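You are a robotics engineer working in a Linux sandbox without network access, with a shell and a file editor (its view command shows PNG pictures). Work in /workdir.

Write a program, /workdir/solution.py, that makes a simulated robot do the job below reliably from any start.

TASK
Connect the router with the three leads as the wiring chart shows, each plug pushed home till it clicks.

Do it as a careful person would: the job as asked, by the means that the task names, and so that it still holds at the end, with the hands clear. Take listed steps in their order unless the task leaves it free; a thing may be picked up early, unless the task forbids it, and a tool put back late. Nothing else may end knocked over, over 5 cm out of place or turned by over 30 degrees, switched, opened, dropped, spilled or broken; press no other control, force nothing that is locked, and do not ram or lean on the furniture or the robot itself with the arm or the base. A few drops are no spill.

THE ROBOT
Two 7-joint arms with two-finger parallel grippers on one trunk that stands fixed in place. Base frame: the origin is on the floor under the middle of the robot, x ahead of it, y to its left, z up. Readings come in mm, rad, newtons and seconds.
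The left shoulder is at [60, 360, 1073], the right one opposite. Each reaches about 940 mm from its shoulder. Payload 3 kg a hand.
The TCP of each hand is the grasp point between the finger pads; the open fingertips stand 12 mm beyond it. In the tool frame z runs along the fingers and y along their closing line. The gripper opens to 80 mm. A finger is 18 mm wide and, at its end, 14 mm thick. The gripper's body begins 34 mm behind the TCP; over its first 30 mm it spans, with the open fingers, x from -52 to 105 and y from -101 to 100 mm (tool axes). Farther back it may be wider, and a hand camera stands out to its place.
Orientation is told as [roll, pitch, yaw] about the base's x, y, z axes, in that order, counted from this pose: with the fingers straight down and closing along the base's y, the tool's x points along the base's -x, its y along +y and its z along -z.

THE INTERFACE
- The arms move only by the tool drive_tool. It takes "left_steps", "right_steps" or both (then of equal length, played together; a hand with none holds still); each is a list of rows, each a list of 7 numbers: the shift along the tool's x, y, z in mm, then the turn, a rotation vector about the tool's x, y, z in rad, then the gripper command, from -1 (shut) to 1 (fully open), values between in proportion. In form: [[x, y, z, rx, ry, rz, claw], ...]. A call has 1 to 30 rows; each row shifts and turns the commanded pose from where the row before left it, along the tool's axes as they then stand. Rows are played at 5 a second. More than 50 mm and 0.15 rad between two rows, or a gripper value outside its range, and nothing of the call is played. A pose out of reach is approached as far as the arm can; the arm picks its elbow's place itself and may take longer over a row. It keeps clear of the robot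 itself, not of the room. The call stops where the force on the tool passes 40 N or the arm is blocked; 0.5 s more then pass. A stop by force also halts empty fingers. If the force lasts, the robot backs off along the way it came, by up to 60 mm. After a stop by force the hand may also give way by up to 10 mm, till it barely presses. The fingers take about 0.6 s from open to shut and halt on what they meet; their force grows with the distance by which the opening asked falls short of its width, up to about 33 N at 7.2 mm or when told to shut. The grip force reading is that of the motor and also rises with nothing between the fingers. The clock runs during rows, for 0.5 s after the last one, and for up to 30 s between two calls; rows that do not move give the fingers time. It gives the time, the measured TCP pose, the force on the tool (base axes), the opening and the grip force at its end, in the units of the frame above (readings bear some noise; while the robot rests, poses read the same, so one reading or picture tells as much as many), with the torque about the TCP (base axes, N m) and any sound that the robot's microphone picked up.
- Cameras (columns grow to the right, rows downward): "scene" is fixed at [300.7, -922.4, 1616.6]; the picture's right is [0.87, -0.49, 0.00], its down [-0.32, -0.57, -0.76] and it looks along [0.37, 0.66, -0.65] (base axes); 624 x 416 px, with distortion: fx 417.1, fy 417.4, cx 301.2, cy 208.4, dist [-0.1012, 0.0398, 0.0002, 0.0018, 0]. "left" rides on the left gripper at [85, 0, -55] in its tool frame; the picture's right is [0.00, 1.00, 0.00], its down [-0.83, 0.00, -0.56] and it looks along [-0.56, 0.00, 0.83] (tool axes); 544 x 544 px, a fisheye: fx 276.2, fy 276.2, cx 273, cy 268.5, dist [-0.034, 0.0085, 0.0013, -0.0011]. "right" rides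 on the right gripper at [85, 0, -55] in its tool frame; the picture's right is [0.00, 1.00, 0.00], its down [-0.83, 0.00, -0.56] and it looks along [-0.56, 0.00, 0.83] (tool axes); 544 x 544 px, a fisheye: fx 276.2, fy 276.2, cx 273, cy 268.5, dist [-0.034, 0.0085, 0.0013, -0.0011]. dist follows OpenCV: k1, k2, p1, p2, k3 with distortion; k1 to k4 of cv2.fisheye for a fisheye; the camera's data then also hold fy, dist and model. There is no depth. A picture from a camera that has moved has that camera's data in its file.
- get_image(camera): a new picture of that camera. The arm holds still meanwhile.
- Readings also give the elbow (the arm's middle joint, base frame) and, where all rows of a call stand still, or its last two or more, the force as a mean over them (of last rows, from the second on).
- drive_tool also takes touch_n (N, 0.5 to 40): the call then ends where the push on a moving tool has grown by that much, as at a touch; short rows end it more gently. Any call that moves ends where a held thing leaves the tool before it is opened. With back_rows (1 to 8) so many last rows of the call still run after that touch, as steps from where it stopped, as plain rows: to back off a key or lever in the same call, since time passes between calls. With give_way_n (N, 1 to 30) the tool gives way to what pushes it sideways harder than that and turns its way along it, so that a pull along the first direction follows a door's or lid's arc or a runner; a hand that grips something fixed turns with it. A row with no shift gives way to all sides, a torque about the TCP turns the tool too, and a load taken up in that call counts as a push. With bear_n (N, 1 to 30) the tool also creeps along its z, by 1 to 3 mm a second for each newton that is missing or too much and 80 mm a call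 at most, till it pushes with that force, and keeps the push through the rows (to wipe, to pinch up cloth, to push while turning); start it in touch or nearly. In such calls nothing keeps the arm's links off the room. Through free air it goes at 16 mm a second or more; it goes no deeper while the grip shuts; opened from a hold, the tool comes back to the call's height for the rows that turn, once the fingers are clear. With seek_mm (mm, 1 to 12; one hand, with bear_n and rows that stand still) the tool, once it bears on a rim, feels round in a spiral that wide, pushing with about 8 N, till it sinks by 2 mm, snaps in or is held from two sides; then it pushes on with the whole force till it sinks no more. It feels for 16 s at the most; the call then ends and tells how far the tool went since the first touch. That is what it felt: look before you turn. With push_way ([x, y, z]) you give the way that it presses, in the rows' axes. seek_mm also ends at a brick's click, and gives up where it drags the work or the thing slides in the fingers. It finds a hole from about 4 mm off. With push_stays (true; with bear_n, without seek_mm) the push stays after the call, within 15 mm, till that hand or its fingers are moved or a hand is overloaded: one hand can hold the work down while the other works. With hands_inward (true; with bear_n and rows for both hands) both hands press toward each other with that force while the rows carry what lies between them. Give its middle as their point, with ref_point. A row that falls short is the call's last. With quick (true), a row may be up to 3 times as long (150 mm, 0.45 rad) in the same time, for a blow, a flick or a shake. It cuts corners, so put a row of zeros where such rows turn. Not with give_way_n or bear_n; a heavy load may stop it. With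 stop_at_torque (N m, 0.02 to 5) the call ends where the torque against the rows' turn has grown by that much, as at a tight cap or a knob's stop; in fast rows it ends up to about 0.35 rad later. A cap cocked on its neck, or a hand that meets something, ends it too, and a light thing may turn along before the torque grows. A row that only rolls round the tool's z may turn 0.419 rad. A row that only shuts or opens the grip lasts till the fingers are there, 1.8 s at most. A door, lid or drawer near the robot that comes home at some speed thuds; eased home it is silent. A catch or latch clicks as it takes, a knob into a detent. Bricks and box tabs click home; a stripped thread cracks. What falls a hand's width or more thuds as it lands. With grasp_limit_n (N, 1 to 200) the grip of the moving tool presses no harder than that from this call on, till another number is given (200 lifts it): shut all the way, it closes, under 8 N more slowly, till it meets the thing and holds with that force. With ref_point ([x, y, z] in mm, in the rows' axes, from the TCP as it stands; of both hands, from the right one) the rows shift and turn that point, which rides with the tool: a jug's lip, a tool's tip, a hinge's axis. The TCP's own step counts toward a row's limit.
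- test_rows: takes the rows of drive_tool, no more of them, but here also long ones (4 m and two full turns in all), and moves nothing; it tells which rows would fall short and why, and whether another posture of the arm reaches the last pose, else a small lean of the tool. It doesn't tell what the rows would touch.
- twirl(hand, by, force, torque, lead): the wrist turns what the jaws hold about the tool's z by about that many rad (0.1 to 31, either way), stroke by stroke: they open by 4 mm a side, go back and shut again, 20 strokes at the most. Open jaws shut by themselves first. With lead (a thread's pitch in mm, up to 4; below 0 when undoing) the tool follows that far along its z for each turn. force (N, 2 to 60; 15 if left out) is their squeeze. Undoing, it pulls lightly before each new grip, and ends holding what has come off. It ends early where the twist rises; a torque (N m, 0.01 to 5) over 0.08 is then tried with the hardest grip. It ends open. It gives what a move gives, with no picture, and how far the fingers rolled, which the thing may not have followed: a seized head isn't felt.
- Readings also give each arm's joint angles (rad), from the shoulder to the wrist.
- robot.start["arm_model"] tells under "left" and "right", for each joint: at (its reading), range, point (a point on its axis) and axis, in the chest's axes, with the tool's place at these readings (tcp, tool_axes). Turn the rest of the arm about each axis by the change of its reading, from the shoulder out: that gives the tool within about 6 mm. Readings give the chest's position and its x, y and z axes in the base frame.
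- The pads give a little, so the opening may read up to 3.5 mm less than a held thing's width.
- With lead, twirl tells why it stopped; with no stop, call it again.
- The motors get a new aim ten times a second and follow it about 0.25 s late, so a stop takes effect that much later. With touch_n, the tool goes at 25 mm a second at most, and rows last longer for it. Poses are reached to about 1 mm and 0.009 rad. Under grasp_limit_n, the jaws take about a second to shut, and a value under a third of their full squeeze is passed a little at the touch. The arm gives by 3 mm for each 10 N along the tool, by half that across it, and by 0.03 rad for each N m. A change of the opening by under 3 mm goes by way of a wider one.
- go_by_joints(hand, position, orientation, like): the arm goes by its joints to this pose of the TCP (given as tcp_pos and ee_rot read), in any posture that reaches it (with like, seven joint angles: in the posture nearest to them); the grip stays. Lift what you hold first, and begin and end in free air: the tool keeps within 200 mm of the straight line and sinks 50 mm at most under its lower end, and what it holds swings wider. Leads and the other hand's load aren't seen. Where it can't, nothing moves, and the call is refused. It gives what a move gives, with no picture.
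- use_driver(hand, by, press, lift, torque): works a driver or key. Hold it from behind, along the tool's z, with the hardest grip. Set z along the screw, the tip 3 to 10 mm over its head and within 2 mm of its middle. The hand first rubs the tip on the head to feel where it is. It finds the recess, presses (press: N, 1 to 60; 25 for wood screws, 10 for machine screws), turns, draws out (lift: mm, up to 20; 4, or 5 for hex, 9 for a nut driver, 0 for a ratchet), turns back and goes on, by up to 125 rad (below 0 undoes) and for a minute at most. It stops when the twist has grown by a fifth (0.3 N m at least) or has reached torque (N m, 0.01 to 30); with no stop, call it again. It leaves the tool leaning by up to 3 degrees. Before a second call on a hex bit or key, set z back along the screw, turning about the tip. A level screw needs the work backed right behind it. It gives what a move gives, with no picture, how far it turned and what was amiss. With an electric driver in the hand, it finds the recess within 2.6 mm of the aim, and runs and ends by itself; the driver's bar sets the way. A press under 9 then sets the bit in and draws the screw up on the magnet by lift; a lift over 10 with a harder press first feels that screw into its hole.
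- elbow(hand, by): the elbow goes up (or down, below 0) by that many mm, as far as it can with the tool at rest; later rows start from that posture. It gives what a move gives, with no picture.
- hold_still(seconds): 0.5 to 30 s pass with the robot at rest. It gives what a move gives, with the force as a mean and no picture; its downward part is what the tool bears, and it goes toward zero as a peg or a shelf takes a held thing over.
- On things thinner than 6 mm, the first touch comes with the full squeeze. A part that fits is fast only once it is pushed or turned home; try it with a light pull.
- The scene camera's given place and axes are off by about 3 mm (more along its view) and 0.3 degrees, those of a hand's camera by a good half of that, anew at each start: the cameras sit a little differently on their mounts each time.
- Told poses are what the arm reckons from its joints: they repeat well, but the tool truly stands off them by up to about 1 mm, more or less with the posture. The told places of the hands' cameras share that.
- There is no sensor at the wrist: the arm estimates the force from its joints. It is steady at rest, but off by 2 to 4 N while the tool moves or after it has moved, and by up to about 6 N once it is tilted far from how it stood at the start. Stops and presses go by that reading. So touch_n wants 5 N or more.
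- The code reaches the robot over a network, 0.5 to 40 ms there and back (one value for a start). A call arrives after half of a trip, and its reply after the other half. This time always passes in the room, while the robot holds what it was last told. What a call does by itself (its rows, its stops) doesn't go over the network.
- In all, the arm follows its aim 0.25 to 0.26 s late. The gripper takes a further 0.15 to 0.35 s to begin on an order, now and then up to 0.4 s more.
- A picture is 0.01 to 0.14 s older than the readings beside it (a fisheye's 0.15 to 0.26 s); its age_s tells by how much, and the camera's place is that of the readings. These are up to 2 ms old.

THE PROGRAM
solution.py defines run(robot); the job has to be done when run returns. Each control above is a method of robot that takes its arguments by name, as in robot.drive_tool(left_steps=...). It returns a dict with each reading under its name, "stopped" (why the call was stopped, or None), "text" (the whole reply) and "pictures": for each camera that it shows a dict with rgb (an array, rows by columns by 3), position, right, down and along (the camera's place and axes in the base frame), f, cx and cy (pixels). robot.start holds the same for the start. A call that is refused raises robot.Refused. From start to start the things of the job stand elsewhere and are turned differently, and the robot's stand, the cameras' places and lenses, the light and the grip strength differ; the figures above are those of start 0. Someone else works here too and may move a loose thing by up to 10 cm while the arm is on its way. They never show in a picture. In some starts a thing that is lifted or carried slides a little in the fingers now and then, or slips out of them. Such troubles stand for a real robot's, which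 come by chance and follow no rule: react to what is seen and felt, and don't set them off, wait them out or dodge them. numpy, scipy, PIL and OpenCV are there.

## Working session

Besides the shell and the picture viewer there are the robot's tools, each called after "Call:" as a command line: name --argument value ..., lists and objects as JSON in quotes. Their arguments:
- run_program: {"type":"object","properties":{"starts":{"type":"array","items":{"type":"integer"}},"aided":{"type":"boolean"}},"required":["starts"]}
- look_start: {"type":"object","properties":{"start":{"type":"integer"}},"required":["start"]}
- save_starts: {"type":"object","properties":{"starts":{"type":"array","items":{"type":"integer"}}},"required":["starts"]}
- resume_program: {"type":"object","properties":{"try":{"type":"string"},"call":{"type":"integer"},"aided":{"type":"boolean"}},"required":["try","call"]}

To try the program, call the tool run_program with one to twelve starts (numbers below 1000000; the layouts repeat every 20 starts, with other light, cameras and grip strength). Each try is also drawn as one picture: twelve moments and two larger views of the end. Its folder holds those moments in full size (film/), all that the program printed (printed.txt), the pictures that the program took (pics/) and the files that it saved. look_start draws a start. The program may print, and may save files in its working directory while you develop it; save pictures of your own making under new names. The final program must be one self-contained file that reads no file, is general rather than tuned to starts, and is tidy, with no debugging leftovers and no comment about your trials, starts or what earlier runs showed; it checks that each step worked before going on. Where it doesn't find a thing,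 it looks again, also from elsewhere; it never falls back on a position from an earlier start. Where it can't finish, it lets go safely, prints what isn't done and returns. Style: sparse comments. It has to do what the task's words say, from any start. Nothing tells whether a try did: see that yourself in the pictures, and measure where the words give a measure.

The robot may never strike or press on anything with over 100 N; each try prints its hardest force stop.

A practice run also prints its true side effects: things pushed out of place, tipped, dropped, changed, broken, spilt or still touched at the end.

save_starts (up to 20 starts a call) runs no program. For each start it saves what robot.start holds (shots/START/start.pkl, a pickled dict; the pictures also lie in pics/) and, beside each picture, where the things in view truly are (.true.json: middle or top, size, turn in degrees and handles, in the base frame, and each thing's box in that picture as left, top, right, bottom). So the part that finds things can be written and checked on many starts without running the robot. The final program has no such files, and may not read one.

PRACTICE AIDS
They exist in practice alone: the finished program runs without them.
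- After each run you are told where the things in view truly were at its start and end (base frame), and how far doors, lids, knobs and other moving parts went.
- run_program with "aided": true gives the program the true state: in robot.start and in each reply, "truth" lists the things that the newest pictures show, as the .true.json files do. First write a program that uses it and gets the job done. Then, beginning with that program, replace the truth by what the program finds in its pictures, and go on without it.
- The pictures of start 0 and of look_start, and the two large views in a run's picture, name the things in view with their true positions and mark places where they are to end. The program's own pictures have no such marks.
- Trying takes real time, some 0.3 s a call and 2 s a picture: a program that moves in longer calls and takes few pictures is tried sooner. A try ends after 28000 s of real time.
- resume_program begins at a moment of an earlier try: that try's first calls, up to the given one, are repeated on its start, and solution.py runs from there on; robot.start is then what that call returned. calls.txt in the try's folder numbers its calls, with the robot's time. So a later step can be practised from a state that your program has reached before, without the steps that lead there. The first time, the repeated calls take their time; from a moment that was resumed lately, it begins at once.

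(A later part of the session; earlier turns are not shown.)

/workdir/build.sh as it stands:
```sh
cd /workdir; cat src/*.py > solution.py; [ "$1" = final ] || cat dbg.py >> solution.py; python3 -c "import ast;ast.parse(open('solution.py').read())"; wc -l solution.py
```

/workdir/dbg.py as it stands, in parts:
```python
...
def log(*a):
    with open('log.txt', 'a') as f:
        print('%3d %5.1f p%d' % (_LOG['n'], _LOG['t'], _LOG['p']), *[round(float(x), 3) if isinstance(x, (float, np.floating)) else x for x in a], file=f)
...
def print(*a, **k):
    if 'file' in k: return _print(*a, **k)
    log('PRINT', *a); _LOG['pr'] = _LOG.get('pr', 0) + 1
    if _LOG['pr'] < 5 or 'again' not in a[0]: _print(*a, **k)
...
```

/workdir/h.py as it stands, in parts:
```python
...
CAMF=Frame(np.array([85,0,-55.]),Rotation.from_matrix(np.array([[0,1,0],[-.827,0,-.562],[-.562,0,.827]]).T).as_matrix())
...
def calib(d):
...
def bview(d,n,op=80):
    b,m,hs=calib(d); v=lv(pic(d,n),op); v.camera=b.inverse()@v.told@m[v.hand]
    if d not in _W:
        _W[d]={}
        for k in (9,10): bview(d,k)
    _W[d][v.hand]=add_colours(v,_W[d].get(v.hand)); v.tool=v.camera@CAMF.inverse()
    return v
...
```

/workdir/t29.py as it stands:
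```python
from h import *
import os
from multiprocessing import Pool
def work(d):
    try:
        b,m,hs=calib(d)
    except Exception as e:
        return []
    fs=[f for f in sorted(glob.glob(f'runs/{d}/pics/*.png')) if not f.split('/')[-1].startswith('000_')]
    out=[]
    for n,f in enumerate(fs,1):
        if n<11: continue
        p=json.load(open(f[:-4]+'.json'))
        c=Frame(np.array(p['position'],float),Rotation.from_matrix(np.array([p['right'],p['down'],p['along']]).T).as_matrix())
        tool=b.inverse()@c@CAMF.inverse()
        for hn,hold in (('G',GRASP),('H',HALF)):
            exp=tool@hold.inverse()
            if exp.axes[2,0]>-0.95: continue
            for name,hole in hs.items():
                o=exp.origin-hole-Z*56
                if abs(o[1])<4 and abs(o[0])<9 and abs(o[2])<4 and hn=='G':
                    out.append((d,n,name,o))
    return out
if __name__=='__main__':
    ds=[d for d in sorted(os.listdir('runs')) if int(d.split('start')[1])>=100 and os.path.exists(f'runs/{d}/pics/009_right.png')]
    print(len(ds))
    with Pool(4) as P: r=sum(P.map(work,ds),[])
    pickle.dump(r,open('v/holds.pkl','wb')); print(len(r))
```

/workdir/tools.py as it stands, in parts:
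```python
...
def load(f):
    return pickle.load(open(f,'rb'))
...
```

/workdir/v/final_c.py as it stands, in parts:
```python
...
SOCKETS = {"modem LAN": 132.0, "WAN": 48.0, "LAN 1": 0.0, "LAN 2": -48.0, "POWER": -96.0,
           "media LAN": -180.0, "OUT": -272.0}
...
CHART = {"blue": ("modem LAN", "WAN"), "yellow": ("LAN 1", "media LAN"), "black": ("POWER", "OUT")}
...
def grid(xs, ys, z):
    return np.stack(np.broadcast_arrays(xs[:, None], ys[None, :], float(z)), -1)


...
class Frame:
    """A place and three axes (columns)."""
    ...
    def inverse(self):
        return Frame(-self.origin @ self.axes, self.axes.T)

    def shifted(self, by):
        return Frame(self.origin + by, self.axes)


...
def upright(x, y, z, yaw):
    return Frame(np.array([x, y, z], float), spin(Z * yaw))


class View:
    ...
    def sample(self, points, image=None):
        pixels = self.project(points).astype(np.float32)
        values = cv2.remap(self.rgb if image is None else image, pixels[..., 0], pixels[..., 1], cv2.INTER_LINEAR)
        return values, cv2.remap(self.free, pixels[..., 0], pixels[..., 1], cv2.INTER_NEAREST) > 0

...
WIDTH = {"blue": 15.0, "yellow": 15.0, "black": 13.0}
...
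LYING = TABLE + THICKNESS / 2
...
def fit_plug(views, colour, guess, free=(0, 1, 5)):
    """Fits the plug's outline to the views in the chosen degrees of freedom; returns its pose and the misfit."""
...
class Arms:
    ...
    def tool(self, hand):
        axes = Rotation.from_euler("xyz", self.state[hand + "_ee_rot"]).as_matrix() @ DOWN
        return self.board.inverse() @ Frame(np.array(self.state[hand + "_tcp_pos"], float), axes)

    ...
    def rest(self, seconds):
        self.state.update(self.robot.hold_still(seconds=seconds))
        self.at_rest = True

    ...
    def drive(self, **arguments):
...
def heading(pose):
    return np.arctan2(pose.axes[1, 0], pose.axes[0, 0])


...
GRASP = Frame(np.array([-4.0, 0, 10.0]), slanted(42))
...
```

```bash
cd /workdir && ls runs | grep -E '^0(20|21|29|30|40)_' | tr '\n' ' '; ls runs/020_*/pics | head -14 | tr '\n' ' '; sed -i "s/and os.path.exists(f'runs\/{d}\/pics\/009_right.png')\]/and d[:3] in ('020','021','029','030','040')]/; s/Pool(4)/Pool(2)/" t29.py && time python3 t29.py && cat > t30.py <<'E'
from h import *
from multiprocessing import Pool
R=pickle.load(open('v/holds.pkl','rb'))
COL={n:c for c,ns in CHART.items() for n in ns}
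def work(r):
    d,n,name,o=r; col=COL[name]
    v=bview(d,n,WIDTH[col]-0.7)
    exp=v.tool@GRASP.inverse()
    pose,mis=fit_plug([v],col,exp,free=(0,1,2,4))
    rel=exp.inverse()@pose
    return (d,n,name,o,v.hand,rel.origin,Rotation.from_matrix(rel.axes).as_rotvec(degrees=True)[1],mis)
if __name__=='__main__':
    with Pool(2) as P: out=P.map(work,R,chunksize=6)
    pickle.dump(out,open('v/holdfit.pkl','wb'))
    for name in SOCKETS:
        a=np.array([[*r[5],r[6],r[7]] for r in out if r[2]==name and abs(r[3][0])<2.5])
        if len(a): print(name,len(a),'med',np.median(a,0),'mad',1.48*np.median(abs(a-np.median(a,0)),0),'min',a.min(0),'max',a.max(0))
    for r in out:
        if abs(r[3][0])>2.5 or abs(r[5][0])>2.5 or abs(r[5][2])>4 or abs(r[6])>8: print(r[0],r[1],r[2],r[4],r[3],r[5],round(r[6],1),round(r[7],3))
E
time python3 t30.py
```

```text
020_start100 020_start101 020_start102 020_start103 020_start104 020_start105 020_start106 020_start107 020_start108 020_start109 021_start110 021_start111 021_start112 021_start113 021_start114 021_start115 021_start116 021_start117 021_start118 021_start119 029_start120 029_start121 029_start122 029_start123 029_start124 029_start125 029_start126 029_start127 029_start128 029_start129 030_start130 030_start131 030_start132 030_start133 030_start134 030_start135 030_start136 030_start137 030_start138 030_start139 040_start140 040_start141 040_start142 040_start143 040_start144 040_start145 040_start146 040_start147 040_start148 040_start149 runs/020_start100/pics: 000_left.json 000_left.png 000_right.json 000_right.png 000_scene.json 000_scene.png 004_left.json 004_left.png 005_right.json 005_right.png 008_left.json 008_left.png 009_right.json 50
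302
modem LAN 51 med [ 0.1  0.3 -4.  -0.   0. ] mad [1.5 1.  1.9 1.3 0. ] min [ -2.5  -2.1  -8.6 -20.3   0. ] max [9.6 2.7 5.5 2.5 0. ]
WAN 46 med [ 0.1  0.3 -3.6  0.6  0. ] mad [1.2 1.1 2.2 0.8 0. ] min [-2.7 -1.9 -9.2 -4.9  0. ] max [2.5 3.5 1.2 3.1 0. ]
LAN 1 52 med [ 0.6  0.3 -4.6 -0.5  0. ] mad [1.4 1.  1.9 1.2 0. ] min [-1.1 -2.1 -9.  -6.2  0. ] max [ 3.7  2.7  4.8 18.3  0. ]
POWER 49 med [ 0.7  0.3 -1.6  2.1  0. ] mad [1.1 0.8 2.  0.9 0. ] min [-1.8 -1.2 -5.6 -1.   0. ] max [3.1 1.3 7.3 4.8 0.1]
media LAN 48 med [ 0.2  0.3 -5.  -0.1  0. ] mad [1.2 1.2 2.6 1.5 0. ] min [ -3.   -1.9 -10.1  -7.8   0. ] max [2.4 3.5 0.9 3.7 0.1]
OUT 49 med [ 0.2  0.3 -1.4  3.   0. ] mad [1.3 0.7 3.1 1.5 0. ] min [-2.6 -0.9 -5.8  1.4  0. ] max [ 2.5  1.4  9.6 21.3  0.1]
020_start100 13 LAN 1 left [ 0.6 -1.1 -1.1] [-1.1 -0.4 -4.5] 0.1 0.013
020_start101 28 modem LAN left [ 0.4  0.1 -0.5] [-0.1  0.3 -4.2] -1.2 0.005
020_start101 37 LAN 1 left [ 0.1  0.9 -1.5] [ 0.1  0.3 -4.7] -1.1 0.014
020_start102 27 LAN 1 left [ 0.5 -1.7 -0.4] [ 1.4  1.1 -4.6] -0.6 0.014
020_start102 33 LAN 1 left [ 0.6  0.  -0.5] [ 1.9  1.1 -5.2] 0.4 0.016
020_start102 34 media LAN right [ 0.2 -0.6 -1.2] [-1.7  2.1 -6.8] 0.2 0.022
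020_start102 43 modem LAN left [ 1.  -0.3 -0.3] [ 2.5  1.  -8.4] -6.9 0.008
020_start102 44 WAN right [-0.3 -0.4 -0.6] [-2.7  1.9 -7.6] 3.1 0.006
020_start103 28 LAN 1 left [-1.4  0.1 -1.6] [ 0.9  1.6 -4.9] -0.1 0.013
020_start103 38 modem LAN left [ 0.5 -0.4  0.2] [ 3.4  1.4 -5.7] -9.5 0.017
020_start103 39 modem LAN left [-5.7  0.   0.2] [ 3.3  1.5 -5.2] -6.8 0.014
020_start103 40 modem LAN left [ 4.9 -0.1  0.8] [ 3.3  1.5 -5.2] -5.9 0.017
020_start104 28 LAN 1 left [ 0.9  1.4 -0.2] [ 3.1  0.4 -4.4] -0.7 0.012
020_start104 29 media LAN right [-0.1  0.5 -0.3] [-2.3 -1.6 -7.6] 0.2 0.073
020_start104 47 WAN right [-0.8  0.2  0.9] [ 0.2 -1.2 -5. ] 0.5 0.001
020_start105 23 media LAN right [-0.7  0.1 -1. ] [ 0.5 -1.9 -8.5] -0.3 0.028
020_start105 33 WAN right [-0.8 -0.2 -0.1] [ 0.4 -1.9 -6.3] 0.9 0.003
020_start106 22 LAN 1 left [ 0.2  0.1 -1.8] [ 1.8  0.3 -4.3] -0.9 0.012
020_start106 32 modem LAN left [ 0.9 -0.8  0.3] [ 3.1  0.4 -2.2] -3.3 0.008
020_start107 13 POWER left [-0.  -0.2  0.4] [ 3.1 -1.   3. ] 0.6 0.071
020_start107 23 LAN 1 left [-0.8  0.3 -1.2] [ 3.2 -2.  -5.1] -1.3 0.021
020_start107 24 media LAN right [ 0.7 -0.4  0.2] [ 0.2 -0.7 -4.1] -0.5 0.028
020_start107 33 modem LAN left [-0.2 -0.9 -1.2] [ 1.9 -1.9 -4.3] 2.3 0.003
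020_start108 17 OUT right [ 0.8 -0.7 -0.7] [-2.6  0.3 -3.8] 3.6 0.014
020_start108 25 LAN 1 left [-0.3  0.9 -0.8] [ 1.2  0.3 -5.4] 0.6 0.015
020_start108 26 media LAN right [-1.3 -0.1  0. ] [-2.4  0.5 -8.5] 1.2 0.034
020_start108 35 modem LAN left [-0.4  0.8 -1.6] [ 1.4  0.3 -4. ] 0.0 0.003
020_start108 36 WAN right [-0.3 -1.  -1.8] [-2.7  0.3 -3.4] -2.2 0.009
020_start109 17 OUT right [-0.4 -0.6 -0.2] [-0.4  0.2 -4.9] 3.2 0.009
020_start109 26 media LAN right [-0.7  2.2 -0.7] [ 0.1  0.2 -6.6] -5.2 0.035
020_start109 36 WAN right [ 0.3 -0.8 -0.3] [ 0.1  0.  -9.2] -4.9 0.02
021_start110 24 media LAN right [ 0.   1.1 -0.1] [ 1.1  1.9 -5.1] -7.8 0.039
021_start110 34 WAN right [ 0.7 -0.6 -0.3] [ 2.   1.9 -4.3] 0.3 0.018
021_start111 26 media LAN right [-1.3  0.6 -0.1] [ 0.4 -1.7 -5. ] -1.1 0.018
021_start111 35 WAN right [-1.5  0.2 -0.9] [ 0.1 -1.6 -5.2] 1.9 0.001
021_start112 25 LAN 1 left [-0.2  1.   0.1] [ 0.3 -1.  -6. ] 0.4 0.022
021_start112 26 media LAN right [-0.5 -0.4 -0.3] [-1.7  0.3 -9.3] 1.8 0.023
021_start112 35 modem LAN left [ 0.8  0.3 -0.6] [ 0.  -1.1 -4.9] -0.2 0.009
021_start112 36 WAN right [-1.1  0.6  0.4] [ 2.2  0.2 -6.9] -2.8 0.01
021_start113 17 OUT right [-0.7 -0.3 -0.9] [ 0.8 -0.  -5.8] 2.6 0.027
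021_start113 23 media LAN right [ 0.5 -0.1 -0.5] [ 0.9 -0.1 -6.8] -0.5 0.02
021_start113 33 WAN right [ 0.5 -1.1  0.5] [ 1.  -0.2 -6.9] 0.9 0.004
021_start114 23 LAN 1 left [-0.5 -0.4 -0.6] [-0.1  2.7 -5.9] -2.9 0.012
021_start114 33 modem LAN left [ 1.4  0.7 -0.9] [-0.8  2.7 -4.4] -1.2 0.01
021_start115 17 OUT right [ 0.3 -0.2 -1.5] [-1.   0.3 -4.5] 2.3 0.013
021_start115 26 media LAN right [ 0.3 -1.5 -1. ] [ 0.   0.3 -4.3] -1.0 0.021
021_start116 17 OUT right [-0.1  1.1  0. ] [-1.1 -0.2 -5.5] 4.0 0.025
021_start116 22 LAN 1 left [-0.  -0.1 -0.3] [ 2.3 -0.6 -7.3] -0.2 0.006
021_start116 23 media LAN right [-1.2 -0.3  0.5] [  0.7  -0.3 -10.1] 0.4 0.027
021_start116 32 modem LAN left [ 1.4  0.8 -0.7] [ 2.1 -0.6 -5.2] 0.4 0.002
021_start116 33 WAN right [-0.4 -1.5 -1.4] [-0.4 -0.5 -7. ] 1.6 0.001
021_start117 14 media LAN right [-0.5  2.8  0.2] [ 1.2 -0.2 -6.4] -1.0 0.02
021_start117 23 OUT right [-0.4  0.1 -1.4] [ 0.3 -0.1 -5. ] 1.7 0.037
021_start117 33 WAN left [-2.8 -0.3  3.3] [ 5.9  2.2 -5.3] 2.0 0.005
021_start118 14 OUT right [-0.3 -1.4 -0.6] [-1.1  0.1 -5.7] 2.0 0.03
021_start118 26 LAN 1 left [-0.1 -0.5 -0.2] [-0.7  1.4 -4.1] -2.5 0.026
021_start118 27 media LAN right [ 0.9 -0.4 -1.3] [ 0.4  0.  -4.3] -1.2 0.018
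021_start118 37 WAN right [ 1.1 -0.1 -1.2] [-0.3  0.  -5.3] 1.0 0.002
021_start119 26 LAN 1 left [ 0.4  0.2 -1. ] [ 0.1  0.5 -6. ] -2.1 0.028
021_start119 36 modem LAN left [ 0.2 -0.6 -0.1] [-0.2  0.5 -5.6] 0.5 0.007
029_start120 14 media LAN right [-2.2 -1.  -0.8] [ 0.6  0.4 -4.5] -1.8 0.019
029_start121 16 POWER left [-0.2 -1.7  0.4] [0.7 1.3 5. ] 4.1 0.095
029_start121 37 LAN 1 left [ 0.5  0.6 -1.5] [-0.3  2.6 -4.5] 0.3 0.012
029_start122 22 LAN 1 left [-0.5  0.1 -1.6] [-0.3  1.3 -5.2] 0.5 0.016
029_start122 23 media LAN right [1.  0.4 0.3] [-1.5  1.5 -6.8] 1.5 0.019
029_start122 32 modem LAN left [-0.6  0.2 -0.5] [-0.8  1.2 -4.1] -0.7 0.008
029_start122 33 WAN right [ 0.9 -0.9 -0.7] [ 0.1  1.4 -4.6] 1.6 0.007
029_start123 27 media LAN right [-1.8  0.1  0.6] [ 2.2  1.6 -4.5] -1.6 0.023
029_start125 14 OUT right [-0.5  0.4 -1. ] [-1.6  0.2 -4.7] 4.5 0.012
029_start125 22 LAN 1 left [ 0.  -0.7 -0.1] [-0.9 -0.3 -4.6] -0.3 0.015
029_start125 23 media LAN right [ 0.1 -0.2 -1. ] [-1.6  0.2 -5.2] -0.1 0.02
029_start125 32 modem LAN left [-0.2  0.1 -0. ] [-2.5 -0.3 -4.3] -1.4 0.004
029_start125 33 WAN right [ 0.8 -0.3 -0.3] [ 0.8  0.  -4.8] 0.8 0.003
029_start126 22 LAN 1 left [ 0.2 -0.4 -0.1] [ 1.7  0.7 -4.5] -0.9 0.016
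029_start126 23 media LAN right [-0.5 -0.3 -0.1] [ 0.  -0.9 -7.5] -3.4 0.03
029_start126 32 modem LAN left [-0.4 -0.4 -1.1] [ 0.1  0.7 -4.3] -1.4 0.008
029_start126 33 WAN right [-0.3 -0.6 -0.4] [-0.5 -1.1 -4.7] 1.2 0.0
029_start127 24 media LAN right [ 0.8 -0.5 -0.1] [ 1.1  1.5 -6.8] 1.1 0.01
029_start127 34 WAN right [ 0.2 -0.9 -0.2] [ 0.8  1.4 -5.1] 1.0 0.009
029_start128 16 POWER left [-0.6 -2.2 -0.2] [-0.4  0.8  7.3] 2.6 0.008
029_start128 28 LAN 1 left [-1.8  0.6 -0.8] [-0.4  0.8  4.8] 0.5 0.017
029_start128 29 media LAN right [-0.4  0.9 -0.6] [ 0.5  2.5 -4.4] 1.4 0.016
029_start128 38 modem LAN left [-0.8  0.9 -0.2] [0.9 0.8 5.5] -0.1 0.006
029_start129 25 LAN 1 left [ 0.   0.9 -0.3] [ 0.1  0.5 -4.9] -2.1 0.032
029_start129 26 media LAN right [ 0.1  1.3 -0.2] [ 1.   0.6 -4.7] -1.1 0.019
029_start129 35 modem LAN left [-0.  -0.5 -0.7] [ 0.   0.6 -5.3] 0.8 0.008
029_start129 36 WAN right [-0.3  0.5 -1.1] [ 0.5  0.6 -4.5] 0.6 0.006
030_start130 13 POWER left [-1.2  1.2 -0.8] [ 0.6 -0.3 -5.6] 2.2 0.029
030_start130 23 LAN 1 left [-0.4 -0.6 -0.7] [ 0.8 -0.6 -7.6] -1.3 0.017
030_start130 24 media LAN right [-0.   0.1 -0.2] [-0.3  0.  -4.8] -2.5 0.018
030_start130 33 modem LAN left [ 0.3 -1.3 -0.9] [-0.  -0.6 -6.9] 1.0 0.002
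030_start130 34 WAN right [ 0.1 -0.1  0.3] [-1.1  0.  -4.3] 0.1 0.003
030_start131 25 LAN 1 left [0.8 0.7 0.5] [ 1.9  0.6 -6. ] 0.4 0.007
030_start131 34 modem LAN left [ 0.6  0.4 -0. ] [ 0.8  0.6 -4.1] -0.3 0.003
030_start132 14 OUT right [ 0.4 -0.5  0. ] [ 0.7  0.5 -4.3] 2.1 0.031
030_start132 38 media LAN right [-0.2 -0.3 -0.6] [-1.7  0.5 -5.1] 1.4 0.022
030_start132 47 modem LAN left [ 0.1 -0.2 -0.7] [-1.2  1.  -4.1] -0.5 0.004
030_start133 26 media LAN right [-0.4  1.5 -0.3] [ 1.5  0.7 -6.4] 1.3 0.017
030_start134 13 POWER left [-0.8 -0.3 -0.7] [ 2.7 -0.8 -0.2] 2.1 0.055
030_start134 42 LAN 1 left [1.2 0.5 0.7] [ 3.7 -1.5 -5.6] 1.2 0.001
030_start134 52 modem LAN left [-1.3 -0.7 -0.1] [ 3.1 -1.4 -5.6] 1.6 0.0
030_start135 17 OUT right [ 0.7  0.9 -0.9] [-1.   1.3  9.6] 21.3 0.102
030_start135 25 LAN 1 left [-0.1  1.4 -1.4] [-1.   0.  -4.7] -1.3 0.007
030_start135 26 media LAN right [ 1.3 -0.2 -0.6] [-1.9  3.5 -4.9] 3.7 0.023
030_start136 28 media LAN right [ 0.3  0.4 -0.3] [ 1.3  0.3 -5.2] 0.1 0.012
030_start137 13 LAN 1 left [-0.3 -0.2  0.9] [ 1.3  0.7 -5.8] -1.6 0.017
030_start137 22 POWER left [-0.5 -0.8  0.3] [ 0.7  0.7 -4.3] 2.1 0.026
030_start137 32 modem LAN left [ 0.3 -0.8  0.2] [ 0.6  0.7 -5.8] 0.1 0.008
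030_start139 26 LAN 1 left [ 0.2 -0.4 -0.4] [ 3.5 -0.4 -2.2] 2.1 0.002
030_start139 27 media LAN right [ 1.6 -0.4  0.4] [ 0.5  0.8 -5.2] -0.8 0.013
040_start140 13 LAN 1 left [-1.1 -0.9  0.2] [ 1.2  0.2 -4.7] -0.2 0.008
040_start140 14 LAN 1 left [-6.6 -0.9  1.5] [5.1 0.2 3.4] 13.8 0.008
040_start140 15 LAN 1 left [ 4.3 -0.1  0.1] [4.1 0.2 1.5] 13.4 0.006
040_start140 20 LAN 1 left [-0.5 -1.  -0.1] [0.1 0.2 0.4] 9.9 0.001
040_start140 21 LAN 1 left [-5.9  0.1 -0.6] [0.2 0.2 1.2] 8.9 0.002
040_start140 22 LAN 1 left [ 4.4 -0.2 -0.2] [0.2 0.1 1.2] 8.3 0.001
040_start140 27 LAN 1 left [-1.3  1.1 -0.8] [-0.6  0.4 -9. ] 18.3 0.046
040_start140 84 OUT right [-0.2  0.2  0.4] [2.5 0.4 0.2] 1.4 0.006
040_start141 29 WAN right [-1.1 -1.9 -0.5] [ 2.5  1.3 -4.1] 1.0 0.005
040_start141 38 media LAN right [-0.6 -1.7  0.7] [ 0.8  1.5 -5.3] 1.4 0.019
040_start142 14 OUT right [ 1.1 -0.1 -0.4] [ 0.7  0.8 -4.7] 1.7 0.074
040_start142 22 LAN 1 left [-0.2  0.6 -1.2] [ 0.8  0.9 -6.4] -0.5 0.013
040_start142 23 media LAN right [-0.2 -1.5 -0.4] [-0.1  1.2 -7.7] 1.8 0.008
040_start142 32 modem LAN left [ 2.2  1.  -0.5] [ 0.6  0.9 -4.8] -0.4 0.007
040_start142 33 WAN right [-0.9 -0.9 -0. ] [ 1.3  1.3 -5.2] 1.2 0.005
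040_start143 44 modem LAN left [ 1.  -1.1 -0.2] [ 0.3 -1.3 -4.5] 1.7 0.004
040_start144 28 LAN 1 left [-1.1  1.6 -0.7] [ 1.6 -0.9 -8. ] 0.8 0.005
040_start144 29 media LAN right [ 1.9 -0.3 -0.1] [-0.1  0.8 -5.5] -0.4 0.023
040_start144 46 modem LAN left [ 0.9 -0.   0.1] [ 0.3 -0.8 -5.1] -0.0 0.005
040_start145 13 POWER left [-0.3  0.3 -1. ] [ 2.2 -1.2  4.9] 1.3 0.081
040_start145 14 OUT right [-0.8 -0.2 -0.3] [ 0.4  0.2 -4.6] 2.7 0.009
040_start145 23 media LAN right [-1.5 -0.2 -0.2] [ 0.4  0.2 -6. ] -0.1 0.024
040_start145 32 modem LAN left [ 0.3  1.3 -1.1] [ 9.6 -2.  -6.4] -20.3 0.015
040_start145 39 WAN right [-1.4 -0.2 -1.3] [ 1.9  0.3 -4.6] 0.2 0.006
040_start146 13 POWER left [-0.8  1.  -0.9] [ 0.5  0.6 -5.5] 1.8 0.022
040_start146 22 LAN 1 left [-0.7 -0.4 -0.6] [ 0.1  0.6 -8. ] -0.1 0.02
040_start146 32 modem LAN left [ 0.6  0.8 -0.7] [-0.9  0.6 -6.1] 0.2 0.013
040_start147 14 OUT right [-0.5  1.6 -1.3] [-2.6  0.9  0.6] 5.9 0.071
040_start147 23 LAN 1 left [-1.  -0.2  0. ] [ 0.3 -1.2 -5.9] 0.0 0.01
040_start147 24 media LAN right [ 0.8  0.2 -1.5] [-3.   2.1 -5.6] 2.6 0.021
040_start147 33 modem LAN left [-1.3 -0.6 -0.1] [-0.5 -1.1 -5.2] 2.0 0.004
040_start148 16 POWER left [ 0.4 -1.8 -0.1] [ 1.   0.9 -5.5] 1.8 0.048
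040_start148 17 OUT right [-0.3  1.5 -0.9] [-0.4 -0.8  4.6] 4.6 0.055
040_start148 25 LAN 1 left [ 0.3 -1.3 -0.9] [ 0.4  1.  -7.5] -1.9 0.014
040_start148 35 modem LAN left [ 0.5 -0.9 -0.4] [-0.8  1.  -7.7] 0.9 0.005
040_start149 25 LAN 1 left [-1.3  1.8 -0.1] [-0.4 -0.6 -8.2] -0.0 0.016
040_start149 35 modem LAN left [-0.7  1.3 -0.7] [-1.5 -0.7 -8.6] 1.0 0.008
040_start149 36 WAN right [-0.  -0.6 -1. ] [-0.5 -1.6 -4. ] 0.2 0.008
real	0m3.937s
user	0m6.498s
sys	0m0.563s

real	0m33.088s
user	1m2.902s
sys	0m1.832s
```

```bash
cd /workdir && cat > e12.py <<'E'
def run(robot):
    job=resumed(robot); arms=job.arms
    def tr(tag):
        t=robot.get_image(camera='left').get('truth'); t=t['things'] if isinstance(t,dict) else t
        log(tag,[(x['name'],x['centre'],{k:v for k,v in x.items() if k not in('centre','box','name')}) for x in t if x['name']=='yellow plug' or 'LAN' in x['name']])
    log('start',arms.tool('left').origin, (arms.tool('left')@GRASP.inverse()).origin, robot.start['left_ft_force'], robot.start['left_grip_width'])
    tr('before')
    hand='left'
    r=arms.drive(**{hand + "_steps": [[0, 0, 0, 0, 0, 0, -1]] * 3}, bear_n=20, seek_mm=6, push_way=(-Z @ arms.tool(hand).axes).tolist())
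    log(r['text']); log((arms.tool('left')@GRASP.inverse()).origin)
    arms.rest(0.5); tr('after')
E
sh mkexp.sh 040_start140 e12.py
```

```text
(no output)
```

Call:
resume_program --try "040_start140" --call 47 --aided true

```text
start 140: the program ran to its end; ended at 60 s after 4 calls; force stops 0; side effects: yellow lead a is still touched; yellow lead b is still touched; yellow lead is still touched; picture: runs/042_start140/film.png
truly, at the start (base frame, mm): blue lead middle [694.0, -12.0, 803.0]; blue plug middle [697.0, 180.0, 806.0], turned -1.0 degrees; blue plug middle [692.0, -205.0, 806.0], turned 179.0 degrees; yellow lead middle [598.0, 0.0, 803.0]; yellow plug middle [603.0, 193.0, 806.0], turned -1.0 degrees; yellow plug middle [593.0, -192.0, 806.0], turned 179.0 degrees; black lead middle [621.0, -153.0, 803.0]; black plug middle [632.0, 38.0, 806.0], turned -3.0 degrees; black plug middle [610.0, -343.0, 806.0], turned 177.0 degrees; remote control middle [720.0, -400.0, 809.0], turned 160.0 degrees
truly, at the end (base frame, mm): blue lead middle [694.0, -12.0, 803.0]; blue plug middle [697.0, 180.0, 806.0], turned -1.0 degrees; blue plug middle [692.0, -205.0, 806.0], turned 179.0 degrees; yellow lead middle [699.0, -76.0, 938.0]; yellow plug middle [772.0, 37.0, 865.0], turned 91.0 degrees; yellow plug middle [622.0, -217.0, 869.0], turned 156.0 degrees; black lead middle [621.0, -153.0, 803.0]; black plug middle [632.0, 38.0, 806.0], turned -3.0 degrees; black plug middle [610.0, -343.0, 806.0], turned 177.0 degrees; remote control middle [720.0, -400.0, 809.0], turned 160.0 degrees; top sideboard drawer middle [712.0, -450.0, 630.0], slid to 0.0 (shut 0.0, open 308.0); wiring chart middle [884.0, -555.0, 933.0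], turned -90.0 degrees
truly, parts that move: top sideboard drawer slides from 0 (shut) to 308 (open) mm: 0 at the start, 0 to 0 on the way, 0 at the end; left sideboard door turns from 0 (shut) to 108 (open) degrees: 0 at the start, 0 to 0 on the way, 0 at the end
```

```bash
cd /workdir && grep -v '\.test\|\.truth' runs/042_start140/log.txt | cut -c1-600 | tail -42
```

```text
  0   0.0 p0 start [-10.8   0.1  38.7] [-0.8  0.  34.7] [-0.8, -1.5, 1.5] 14.4
  1   0.0 p1 before [('yellow plug', [775.0, 38.0, 869.0], {'size': [15.0, 13.0, 51.0], 'yaw': 90.0, 'tilt': 19, 'foot_top_z': [843.0, 895.0]}), ('yellow plug', [622.0, -217.0, 869.0], {'size': [15.0, 13.0, 51.0], 'yaw': 156.0, 'tilt': 43, 'foot_top_z': [846.0, 892.0]})]
  2  59.2 p1    .drive {'bear_n': 20, 'seek_mm': 6} l [768.9, 37.2, 876.6] w14.4 F[0.9, -1.7, 0.3] STOP stopped in row 3 (left hand): it sank and bears again, or is held from two sides; the commanded pose is now the measured one 
  2  59.2 p1 time: 59.2
left_tcp_pos: [768.9, 37.2, 876.6]
left_ee_rot: [0.03, -0.887, -0.016]
left_ft_force: [0.9, -1.7, 0.3]
left_mean force: [-0.14, -0.95, 8.59]
left_moment: [0.0, 0.11, 0.33]
left_grip_width: 14.4
left_grip_force: 26.5
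left_joint angles: [1.096, 1.026, -0.747, 1.714, 0.232, -0.108, 0.625]
left_elbow: [248.1, 117.0, 1185.1]
right_tcp_pos: [619.9, -220.3, 880.2]
right_ee_rot: [0.005, -0.087, 1.148]
right_ft_force: [0.0, -2.1, 0.8]
right_mean force: [0.86, -1.42, 0.54]
right_moment: [0.21, 0.07, -0.11]
right_grip_width: 14.4
right_grip_force: 25.7
right_joint angles: [0.003, 0.354, 0.229, 2.159, -0.009, 0.588, -0.923]
right_elbow: [245.0, -340.9, 1341.0]
left joints allow a turn about the tool's z of: [5.585, -2.269]
the left tool went since the first touch: [-3.0, -0.8, -3.5]
chest position: [0.2, -0.0, 1073.0]
chest axes: [[1.0, 0.0, 0.0], [0.0, 1.0, 0.0], [0.0, 0.0, 1.0]]
stopped in row 3 (left hand): it sank and bears again, or is held from two sides; the commanded pose is now the measured one
  2  59.2 p1 [-4.1 -0.7 26.3]
  3  60.2 p1    .hold_ {'seconds': 0.5}  
  4  60.2 p2 after [('yellow plug', [772.0, 37.0, 865.0], {'size': [15.0, 13.0, 51.0], 'yaw': 91.0, 'tilt': 26, 'foot_top_z': [840.0, 891.0]}), ('yellow plug', [622.0, -217.0, 869.0], {'size': [15.0, 13.0, 51.0], 'yaw': 156.0, 'tilt': 43, 'foot_top_z': [846.0, 892.0]})]
```

```bash
cd /workdir && sh build.sh final && python3 - <<'E'
import glob,re
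n=0
for f in sorted(glob.glob('runs/*/log.txt')):
    L=[l for l in open(f) if '.drive' in l or 'PRINT' in l]
    for i,l in enumerate(L):
        if 'seek_mm' in l:
            n+=1
            if 'snap' not in l and i+1<len(L) and re.search(r' w2[56]\.',L[i+1]):
                print(f.split('/')[1], l[:230].strip()); print('    ->',' | '.join(x.strip()[-70:] for x in L[i+3:i+5]))
print(n)
E
cat > t31.py <<'E'
from h import *
import os
from multiprocessing import Pool
def work(d):
    b,m,hs=calib(d)
    fs=[f for f in sorted(glob.glob(f'runs/{d}/pics/*.png')) if not f.split('/')[-1].startswith('000_')]
    out=[]
    for n,f in enumerate(fs,1):
        if n<11: continue
        p=json.load(open(f[:-4]+'.json'))
        c=Frame(np.array(p['position'],float),Rotation.from_matrix(np.array([p['right'],p['down'],p['along']]).T).as_matrix())
        tool=b.inverse()@c@CAMF.inverse()
        exp=tool.shifted(-35*Z)@GRASP.inverse()
        if exp.axes[2,2]>0.997 and abs(exp.origin[2]-LYING)<3:
            v=bview(d,n,25)
            exp=v.tool.shifted(-35*Z)@GRASP.inverse(); exp=upright(*exp.origin[:2],LYING,heading(exp))
            col=max(CHART,key=lambda c:v.sample(exp@grid(np.arange(-10,10.),np.arange(-4,4.),0),v.colours[c])[0].mean())
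            pose,mis=fit_plug([v],col,exp)
            if mis>0.2: continue
            p2,m2=fit_plug([v],col,pose,free=(0,1,2,4,5))
            rel=pose.inverse()@p2
            out.append((d,n,col,rel.origin,Rotation.from_matrix(rel.axes).as_rotvec(degrees=True)[1],mis,m2))
    return out
if __name__=='__main__':
    ds=[d for d in sorted(os.listdir('runs')) if d[:3] in ('020','021','029','030','040')]
    with Pool(2) as P: out=sum(P.map(work,ds),[])
    pickle.dump(out,open('v/hover.pkl','wb'))
    for col in CHART:
        a=np.array([[*r[3],r[4]] for r in out if r[2]==col]); md=np.median(a,0)
        print(col,len(a),'med',md,'mad',1.48*np.median(abs(a-md),0))
        for r in out:
            if r[2]==col and abs(r[4]-md[3])>5: print('   ',r[0],r[1],r[3],round(r[4],1),round(r[5],3),round(r[6],3))
E
time python3 t31.py
```

```text
1021 solution.py
421multiprocessing.pool.RemoteTraceback: 
"""
Traceback (most recent call last):
  File "/workdir/t31.py", line 5, in work
    b,m,hs=calib(d)
           ~~~~~^^^
  File "/workdir/h.py", line 25, in calib
    s=int(d.split('start')[1]); b,m,hs=fit_board(vs,upright(*TO(s),0))
                                ^^^^^^
TypeError: cannot unpack non-iterable NoneType object
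"""

The above exception was the direct cause of the following exception:

Traceback (most recent call last):
  File "/workdir/t31.py", line 26, in <module>
    with Pool(2) as P: out=sum(P.map(work,ds),[])
                               ~~~~~^^^^^^^^^
TypeError: cannot unpack non-iterable NoneType object

real	0m40.858s
user	1m15.161s
sys	0m1.056s
```

```bash
cd /workdir && for d in $(ls runs | grep -E '^0(20|21|29|30|40)_'); do [ -f v/cal_$d.pkl ] || { echo nocal $d; head -32 runs/$d/calls.txt | awk '{printf "%s ", $4}'; echo; cat runs/$d/printed.txt; }; done; python3 - <<'E'
import glob,re
for f in sorted(glob.glob('runs/*/log.txt')):
    L=[l for l in open(f) if '.drive' in l or 'PRINT' in l]
    for i,l in enumerate(L):
        if 'seek_mm' in l and 'snap' not in l and int(f.split('/')[1][:3])>=9:
            print(f.split('/')[1], re.sub(r"\{.*\}|stopped in row|the commanded.*",'',l)[:150].strip(),'->',re.findall(r' w[\d.]+',L[i+1]) if i+1<len(L) else '')
E
sed -i 's/^    b,m,hs=calib(d)$/    if not os.path.exists(f"v\/cal_{d}.pkl"): return []\n    b,m,hs=calib(d)/' t31.py; time python3 t31.py
```

```text
nocal 029_start124
drive_tool hold_still get_image get_image drive_tool hold_still get_image get_image drive_tool hold_still get_image get_image drive_tool hold_still get_image get_image drive_tool hold_still get_image get_image drive_tool hold_still get_image get_image drive_tool hold_still get_image get_image drive_tool hold_still get_image get_image 
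012_start31 110 150.0 p23    .drive  r [773.0, -93.3, 860.5] w14.1 F[1.7, 2.0, 1.7] STOP  3 (right hand): it sank and bears again, or is held from two sides; -> [' w14.1']
012_start31 114 166.3 p23    .drive  r [772.3, -93.6, 860.5] w14.1 F[1.0, 2.3, 0.9] STOP  3 (right hand): it sank and bears again, or is held from two sides; -> [' w14.1']
012_start31 118 187.5 p23    .drive  r [774.4, -92.4, 860.5] w14.1 F[1.3, 0.0, 10.7] -> [' w14.1']
012_start33 103 139.1 p23    .drive  l [773.2, 89.7, 882.8] w14.7 F[-3.5, -2.6, 5.9] -> [' w14.3']
012_start33 107 147.2 p23    .drive  l [771.3, 88.5, 882.3] w14.3 F[1.1, -1.2, -1.9] STOP  3 (left hand): it sank and bears again, or is held from two sides; -> [' w14.3']
012_start33 111 166.2 p23    .drive  l [780.5, 83.3, 885.7] w14.3 F[-4.2, 0.9, 6.9] -> [' w14.3']
017_start51 112 307.1 p20    .drive  r [774.8, -92.1, 871.9] w14.4 F[9.0, -1.2, -3.8] STOP  3 (right hand): it sank and bears again, or is held from two sides; -> [' w14.0']
017_start51 118 321.6 p21    .drive  r [772.3, -93.6, 874.5] w14.4 F[-5.5, -0.9, 4.4] STOP  3 (right hand): it sank and bears again, or is held from two sides; -> [' w14.0']
017_start51 124 334.0 p22    .drive  r [774.5, -91.9, 871.7] w14.4 F[-1.5, -1.8, 1.6] STOP  3 (right hand): it sank and bears again, or is held from two sides; -> [' w14.4']
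033_start132 81 560.8 p17    .drive  l [769.6, 169.9, 878.2] w14.3 F[-0.6, -4.9, 7.2] -> [' w14.3']
033_start132 87 579.0 p18    .drive  l [769.2, 157.9, 878.2] w14.3 F[-1.6, 0.7, 5.4] -> [' w14.3']
033_start132 93 595.2 p19    .drive  l [785.1, 169.4, 871.6] w14.3 F[-2.7, -0.2, -0.3] STOP  3 (left hand): it sank and bears again, or is held from two sides; -> [' w14.3']
033_start132 215 777.6 p38    .drive  l [774.3, 166.1, 878.0] w14.3 F[-2.5, 0.9, 6.4] -> [' w14.3']
033_start132 221 799.2 p39    .drive  l [762.9, 171.2, 878.1] w14.3 F[-1.5, -2.3, 5.8] -> [' w14.3']
033_start132 227 807.1 p40    .drive  l [780.6, 168.9, 870.5] w14.3 F[-3.5, 0.8, -2.0] STOP  3 (left hand): it sank and bears again, or is held from two sides; -> [' w14.3']
033_start132 267 876.4 p45    .drive  l [768.0, 161.6, 877.1] w14.3 F[2.2, 0.2, 4.7] -> [' w14.3']
033_start132 273 897.9 p46    .drive  l [769.3, 175.4, 877.2] w14.3 F[-7.0, -0.3, 7.1] -> [' w14.3']
033_start132 279 913.9 p47    .drive  l [783.8, 169.1, 870.7] w14.3 F[-4.0, 0.5, -1.4] STOP  3 (left hand): it sank and bears again, or is held from two sides; -> [' w14.3']
033_start132 319 982.1 p52    .drive  l [775.1, 166.4, 877.5] w14.3 F[-2.5, 2.9, 6.6] -> [' w14.3']
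033_start132 325 1003.7 p53    .drive  l [762.6, 172.1, 877.4] w14.3 F[-6.1, -0.4, 7.5] -> [' w14.3']
033_start132 331 1014.8 p54    .drive  l [782.3, 169.6, 871.0] w14.3 F[-2.6, -0.2, -2.4] STOP  3 (left hand): it sank and bears again, or is held from two sides; -> [' w14.3']
033_start132 371 1083.4 p59    .drive  l [771.2, 166.8, 878.2] w14.3 F[1.2, 0.9, 6.8] -> [' w14.3']
033_start132 377 1105.1 p60    .drive  l [760.3, 170.5, 878.3] w14.3 F[-1.6, -4.4, 7.6] -> [' w14.3']
033_start132 383 1116.3 p61    .drive  l [781.8, 168.6, 871.8] w14.3 F[-5.0, -0.3, 0.3] STOP  3 (left hand): it sank and bears again, or is held from two sides; -> [' w14.3']
033_start132 439 1207.4 p69    .drive  l [769.6, 170.4, 878.0] w14.3 F[-2.5, -3.2, 5.1] -> [' w14.3']
033_start132 445 1228.8 p70    .drive  l [769.1, 178.4, 878.2] w14.3 F[-6.8, 0.0, 7.0] -> [' w14.3']
033_start132 451 1239.2 p71    .drive  l [785.0, 169.2, 872.3] w14.3 F[-2.1, 1.8, -0.3] STOP  3 (left hand): it sank and bears again, or is held from two sides; -> [' w14.3']
033_start132 507 1333.4 p79    .drive  l [769.2, 175.4, 877.7] w14.3 F[-5.2, -2.9, 5.8] -> [' w14.3']
033_start132 513 1355.1 p80    .drive  l [761.3, 163.3, 877.7] w14.3 F[1.4, -1.5, 7.3] -> [' w14.3']
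033_start132 519 1376.7 p81    .drive  l [782.0, 169.5, 876.8] w14.3 F[-0.3, -0.2, 5.9] -> [' w14.3']
036_start132 43 574.8 p8    .drive  l [775.1, 166.4, 877.1] w14.3 F[4.7, 9.0, 6.8] -> [' w14.3']
036_start132 49 596.5 p9    .drive  l [761.8, 170.3, 877.2] w14.3 F[0.1, -3.3, 7.8] -> [' w14.3']
036_start132 55 608.1 p10    .drive  l [782.0, 169.5, 870.5] w14.3 F[-4.3, 0.2, 0.5] STOP  3 (left hand): it sank and bears again, or is held from two sides; -> [' w14.3']
036_start132 157 762.4 p28    .drive  l [769.8, 167.5, 878.0] w14.3 F[0.6, -0.1, 7.0] -> [' w14.3']
036_start132 163 784.0 p29    .drive  l [764.9, 171.4, 877.8] w14.3 F[-7.3, -2.0, 7.0] -> [' w14.3']
036_start132 169 794.5 p30    .drive  l [783.2, 168.7, 871.7] w14.3 F[-1.5, 1.3, -1.1] STOP  3 (left hand): it sank and bears again, or is held from two sides; -> [' w14.3']
037_start132 138 712.2 p28    .drive  l [768.4, 164.6, 878.8] w14.3 F[-0.1, -3.3, 6.7] -> [' w14.3']
037_start132 144 733.6 p29    .drive  l [760.9, 170.3, 878.8] w14.3 F[-3.0, -4.3, 5.7] -> [' w14.3']
037_start132 150 748.4 p30    .drive  l [784.0, 169.5, 872.3] w14.3 F[1.1, 0.5, -2.6] STOP  3 (left hand): it sank and bears again, or is held from two sides; -> [' w14.3']
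037_start132 190 818.5 p35    .drive  l [780.0, 169.1, 871.3] w14.3 F[-3.8, 1.0, -0.4] STOP  3 (left hand): it sank and bears again, or is held from two sides; -> [' w14.3']
037_start132 196 840.0 p36    .drive  l [767.8, 178.0, 878.4] w14.3 F[-6.0, -3.2, 6.5] -> [' w14.3']
037_start132 202 847.4 p37    .drive  l [779.3, 169.4, 870.4] w14.3 F[-2.4, 1.3, 0.0] STOP  3 (left hand): it sank and bears again, or is held from two sides; -> [' w14.3']
042_start140 2  59.2 p1    .drive  l [768.9, 37.2, 876.6] w14.4 F[0.9, -1.7, 0.3] STOP  3 (left hand): it sank and bears again, or is held from two sides; -> 
blue 107 med [ 0.   0.  -0.2 -0.2] mad [0.1 0.  1.  1. ]
yellow 117 med [ 0.6 -0.   4.3 -4.5] mad [0.3 0.  1.6 3.4]
    030_start132 28 [ 0.4 -0.   4. ] 0.6 0.008 0.004
    030_start136 26 [1.4 0.1 8.7] -9.6 0.031 0.005
    030_start139 24 [0.1 0.  3.1] 2.5 0.014 0.009
    040_start140 18 [-0.2  0.   7.6] 18.6 0.052 1.0
    040_start140 25 [-0.2 -0.   7.3] 13.6 0.045 0.012
    040_start146 21 [ 1.1 -0.2  6.9] -9.8 0.027 0.008
    040_start147 21 [0.1 0.1 3.3] 3.0 0.007 0.004
black 98 med [0.3 0.  3.1 0.5] mad [0.3 0.  3.4 0.8]
real	0m49.996s
user	1m28.227s
sys	0m0.595s
```

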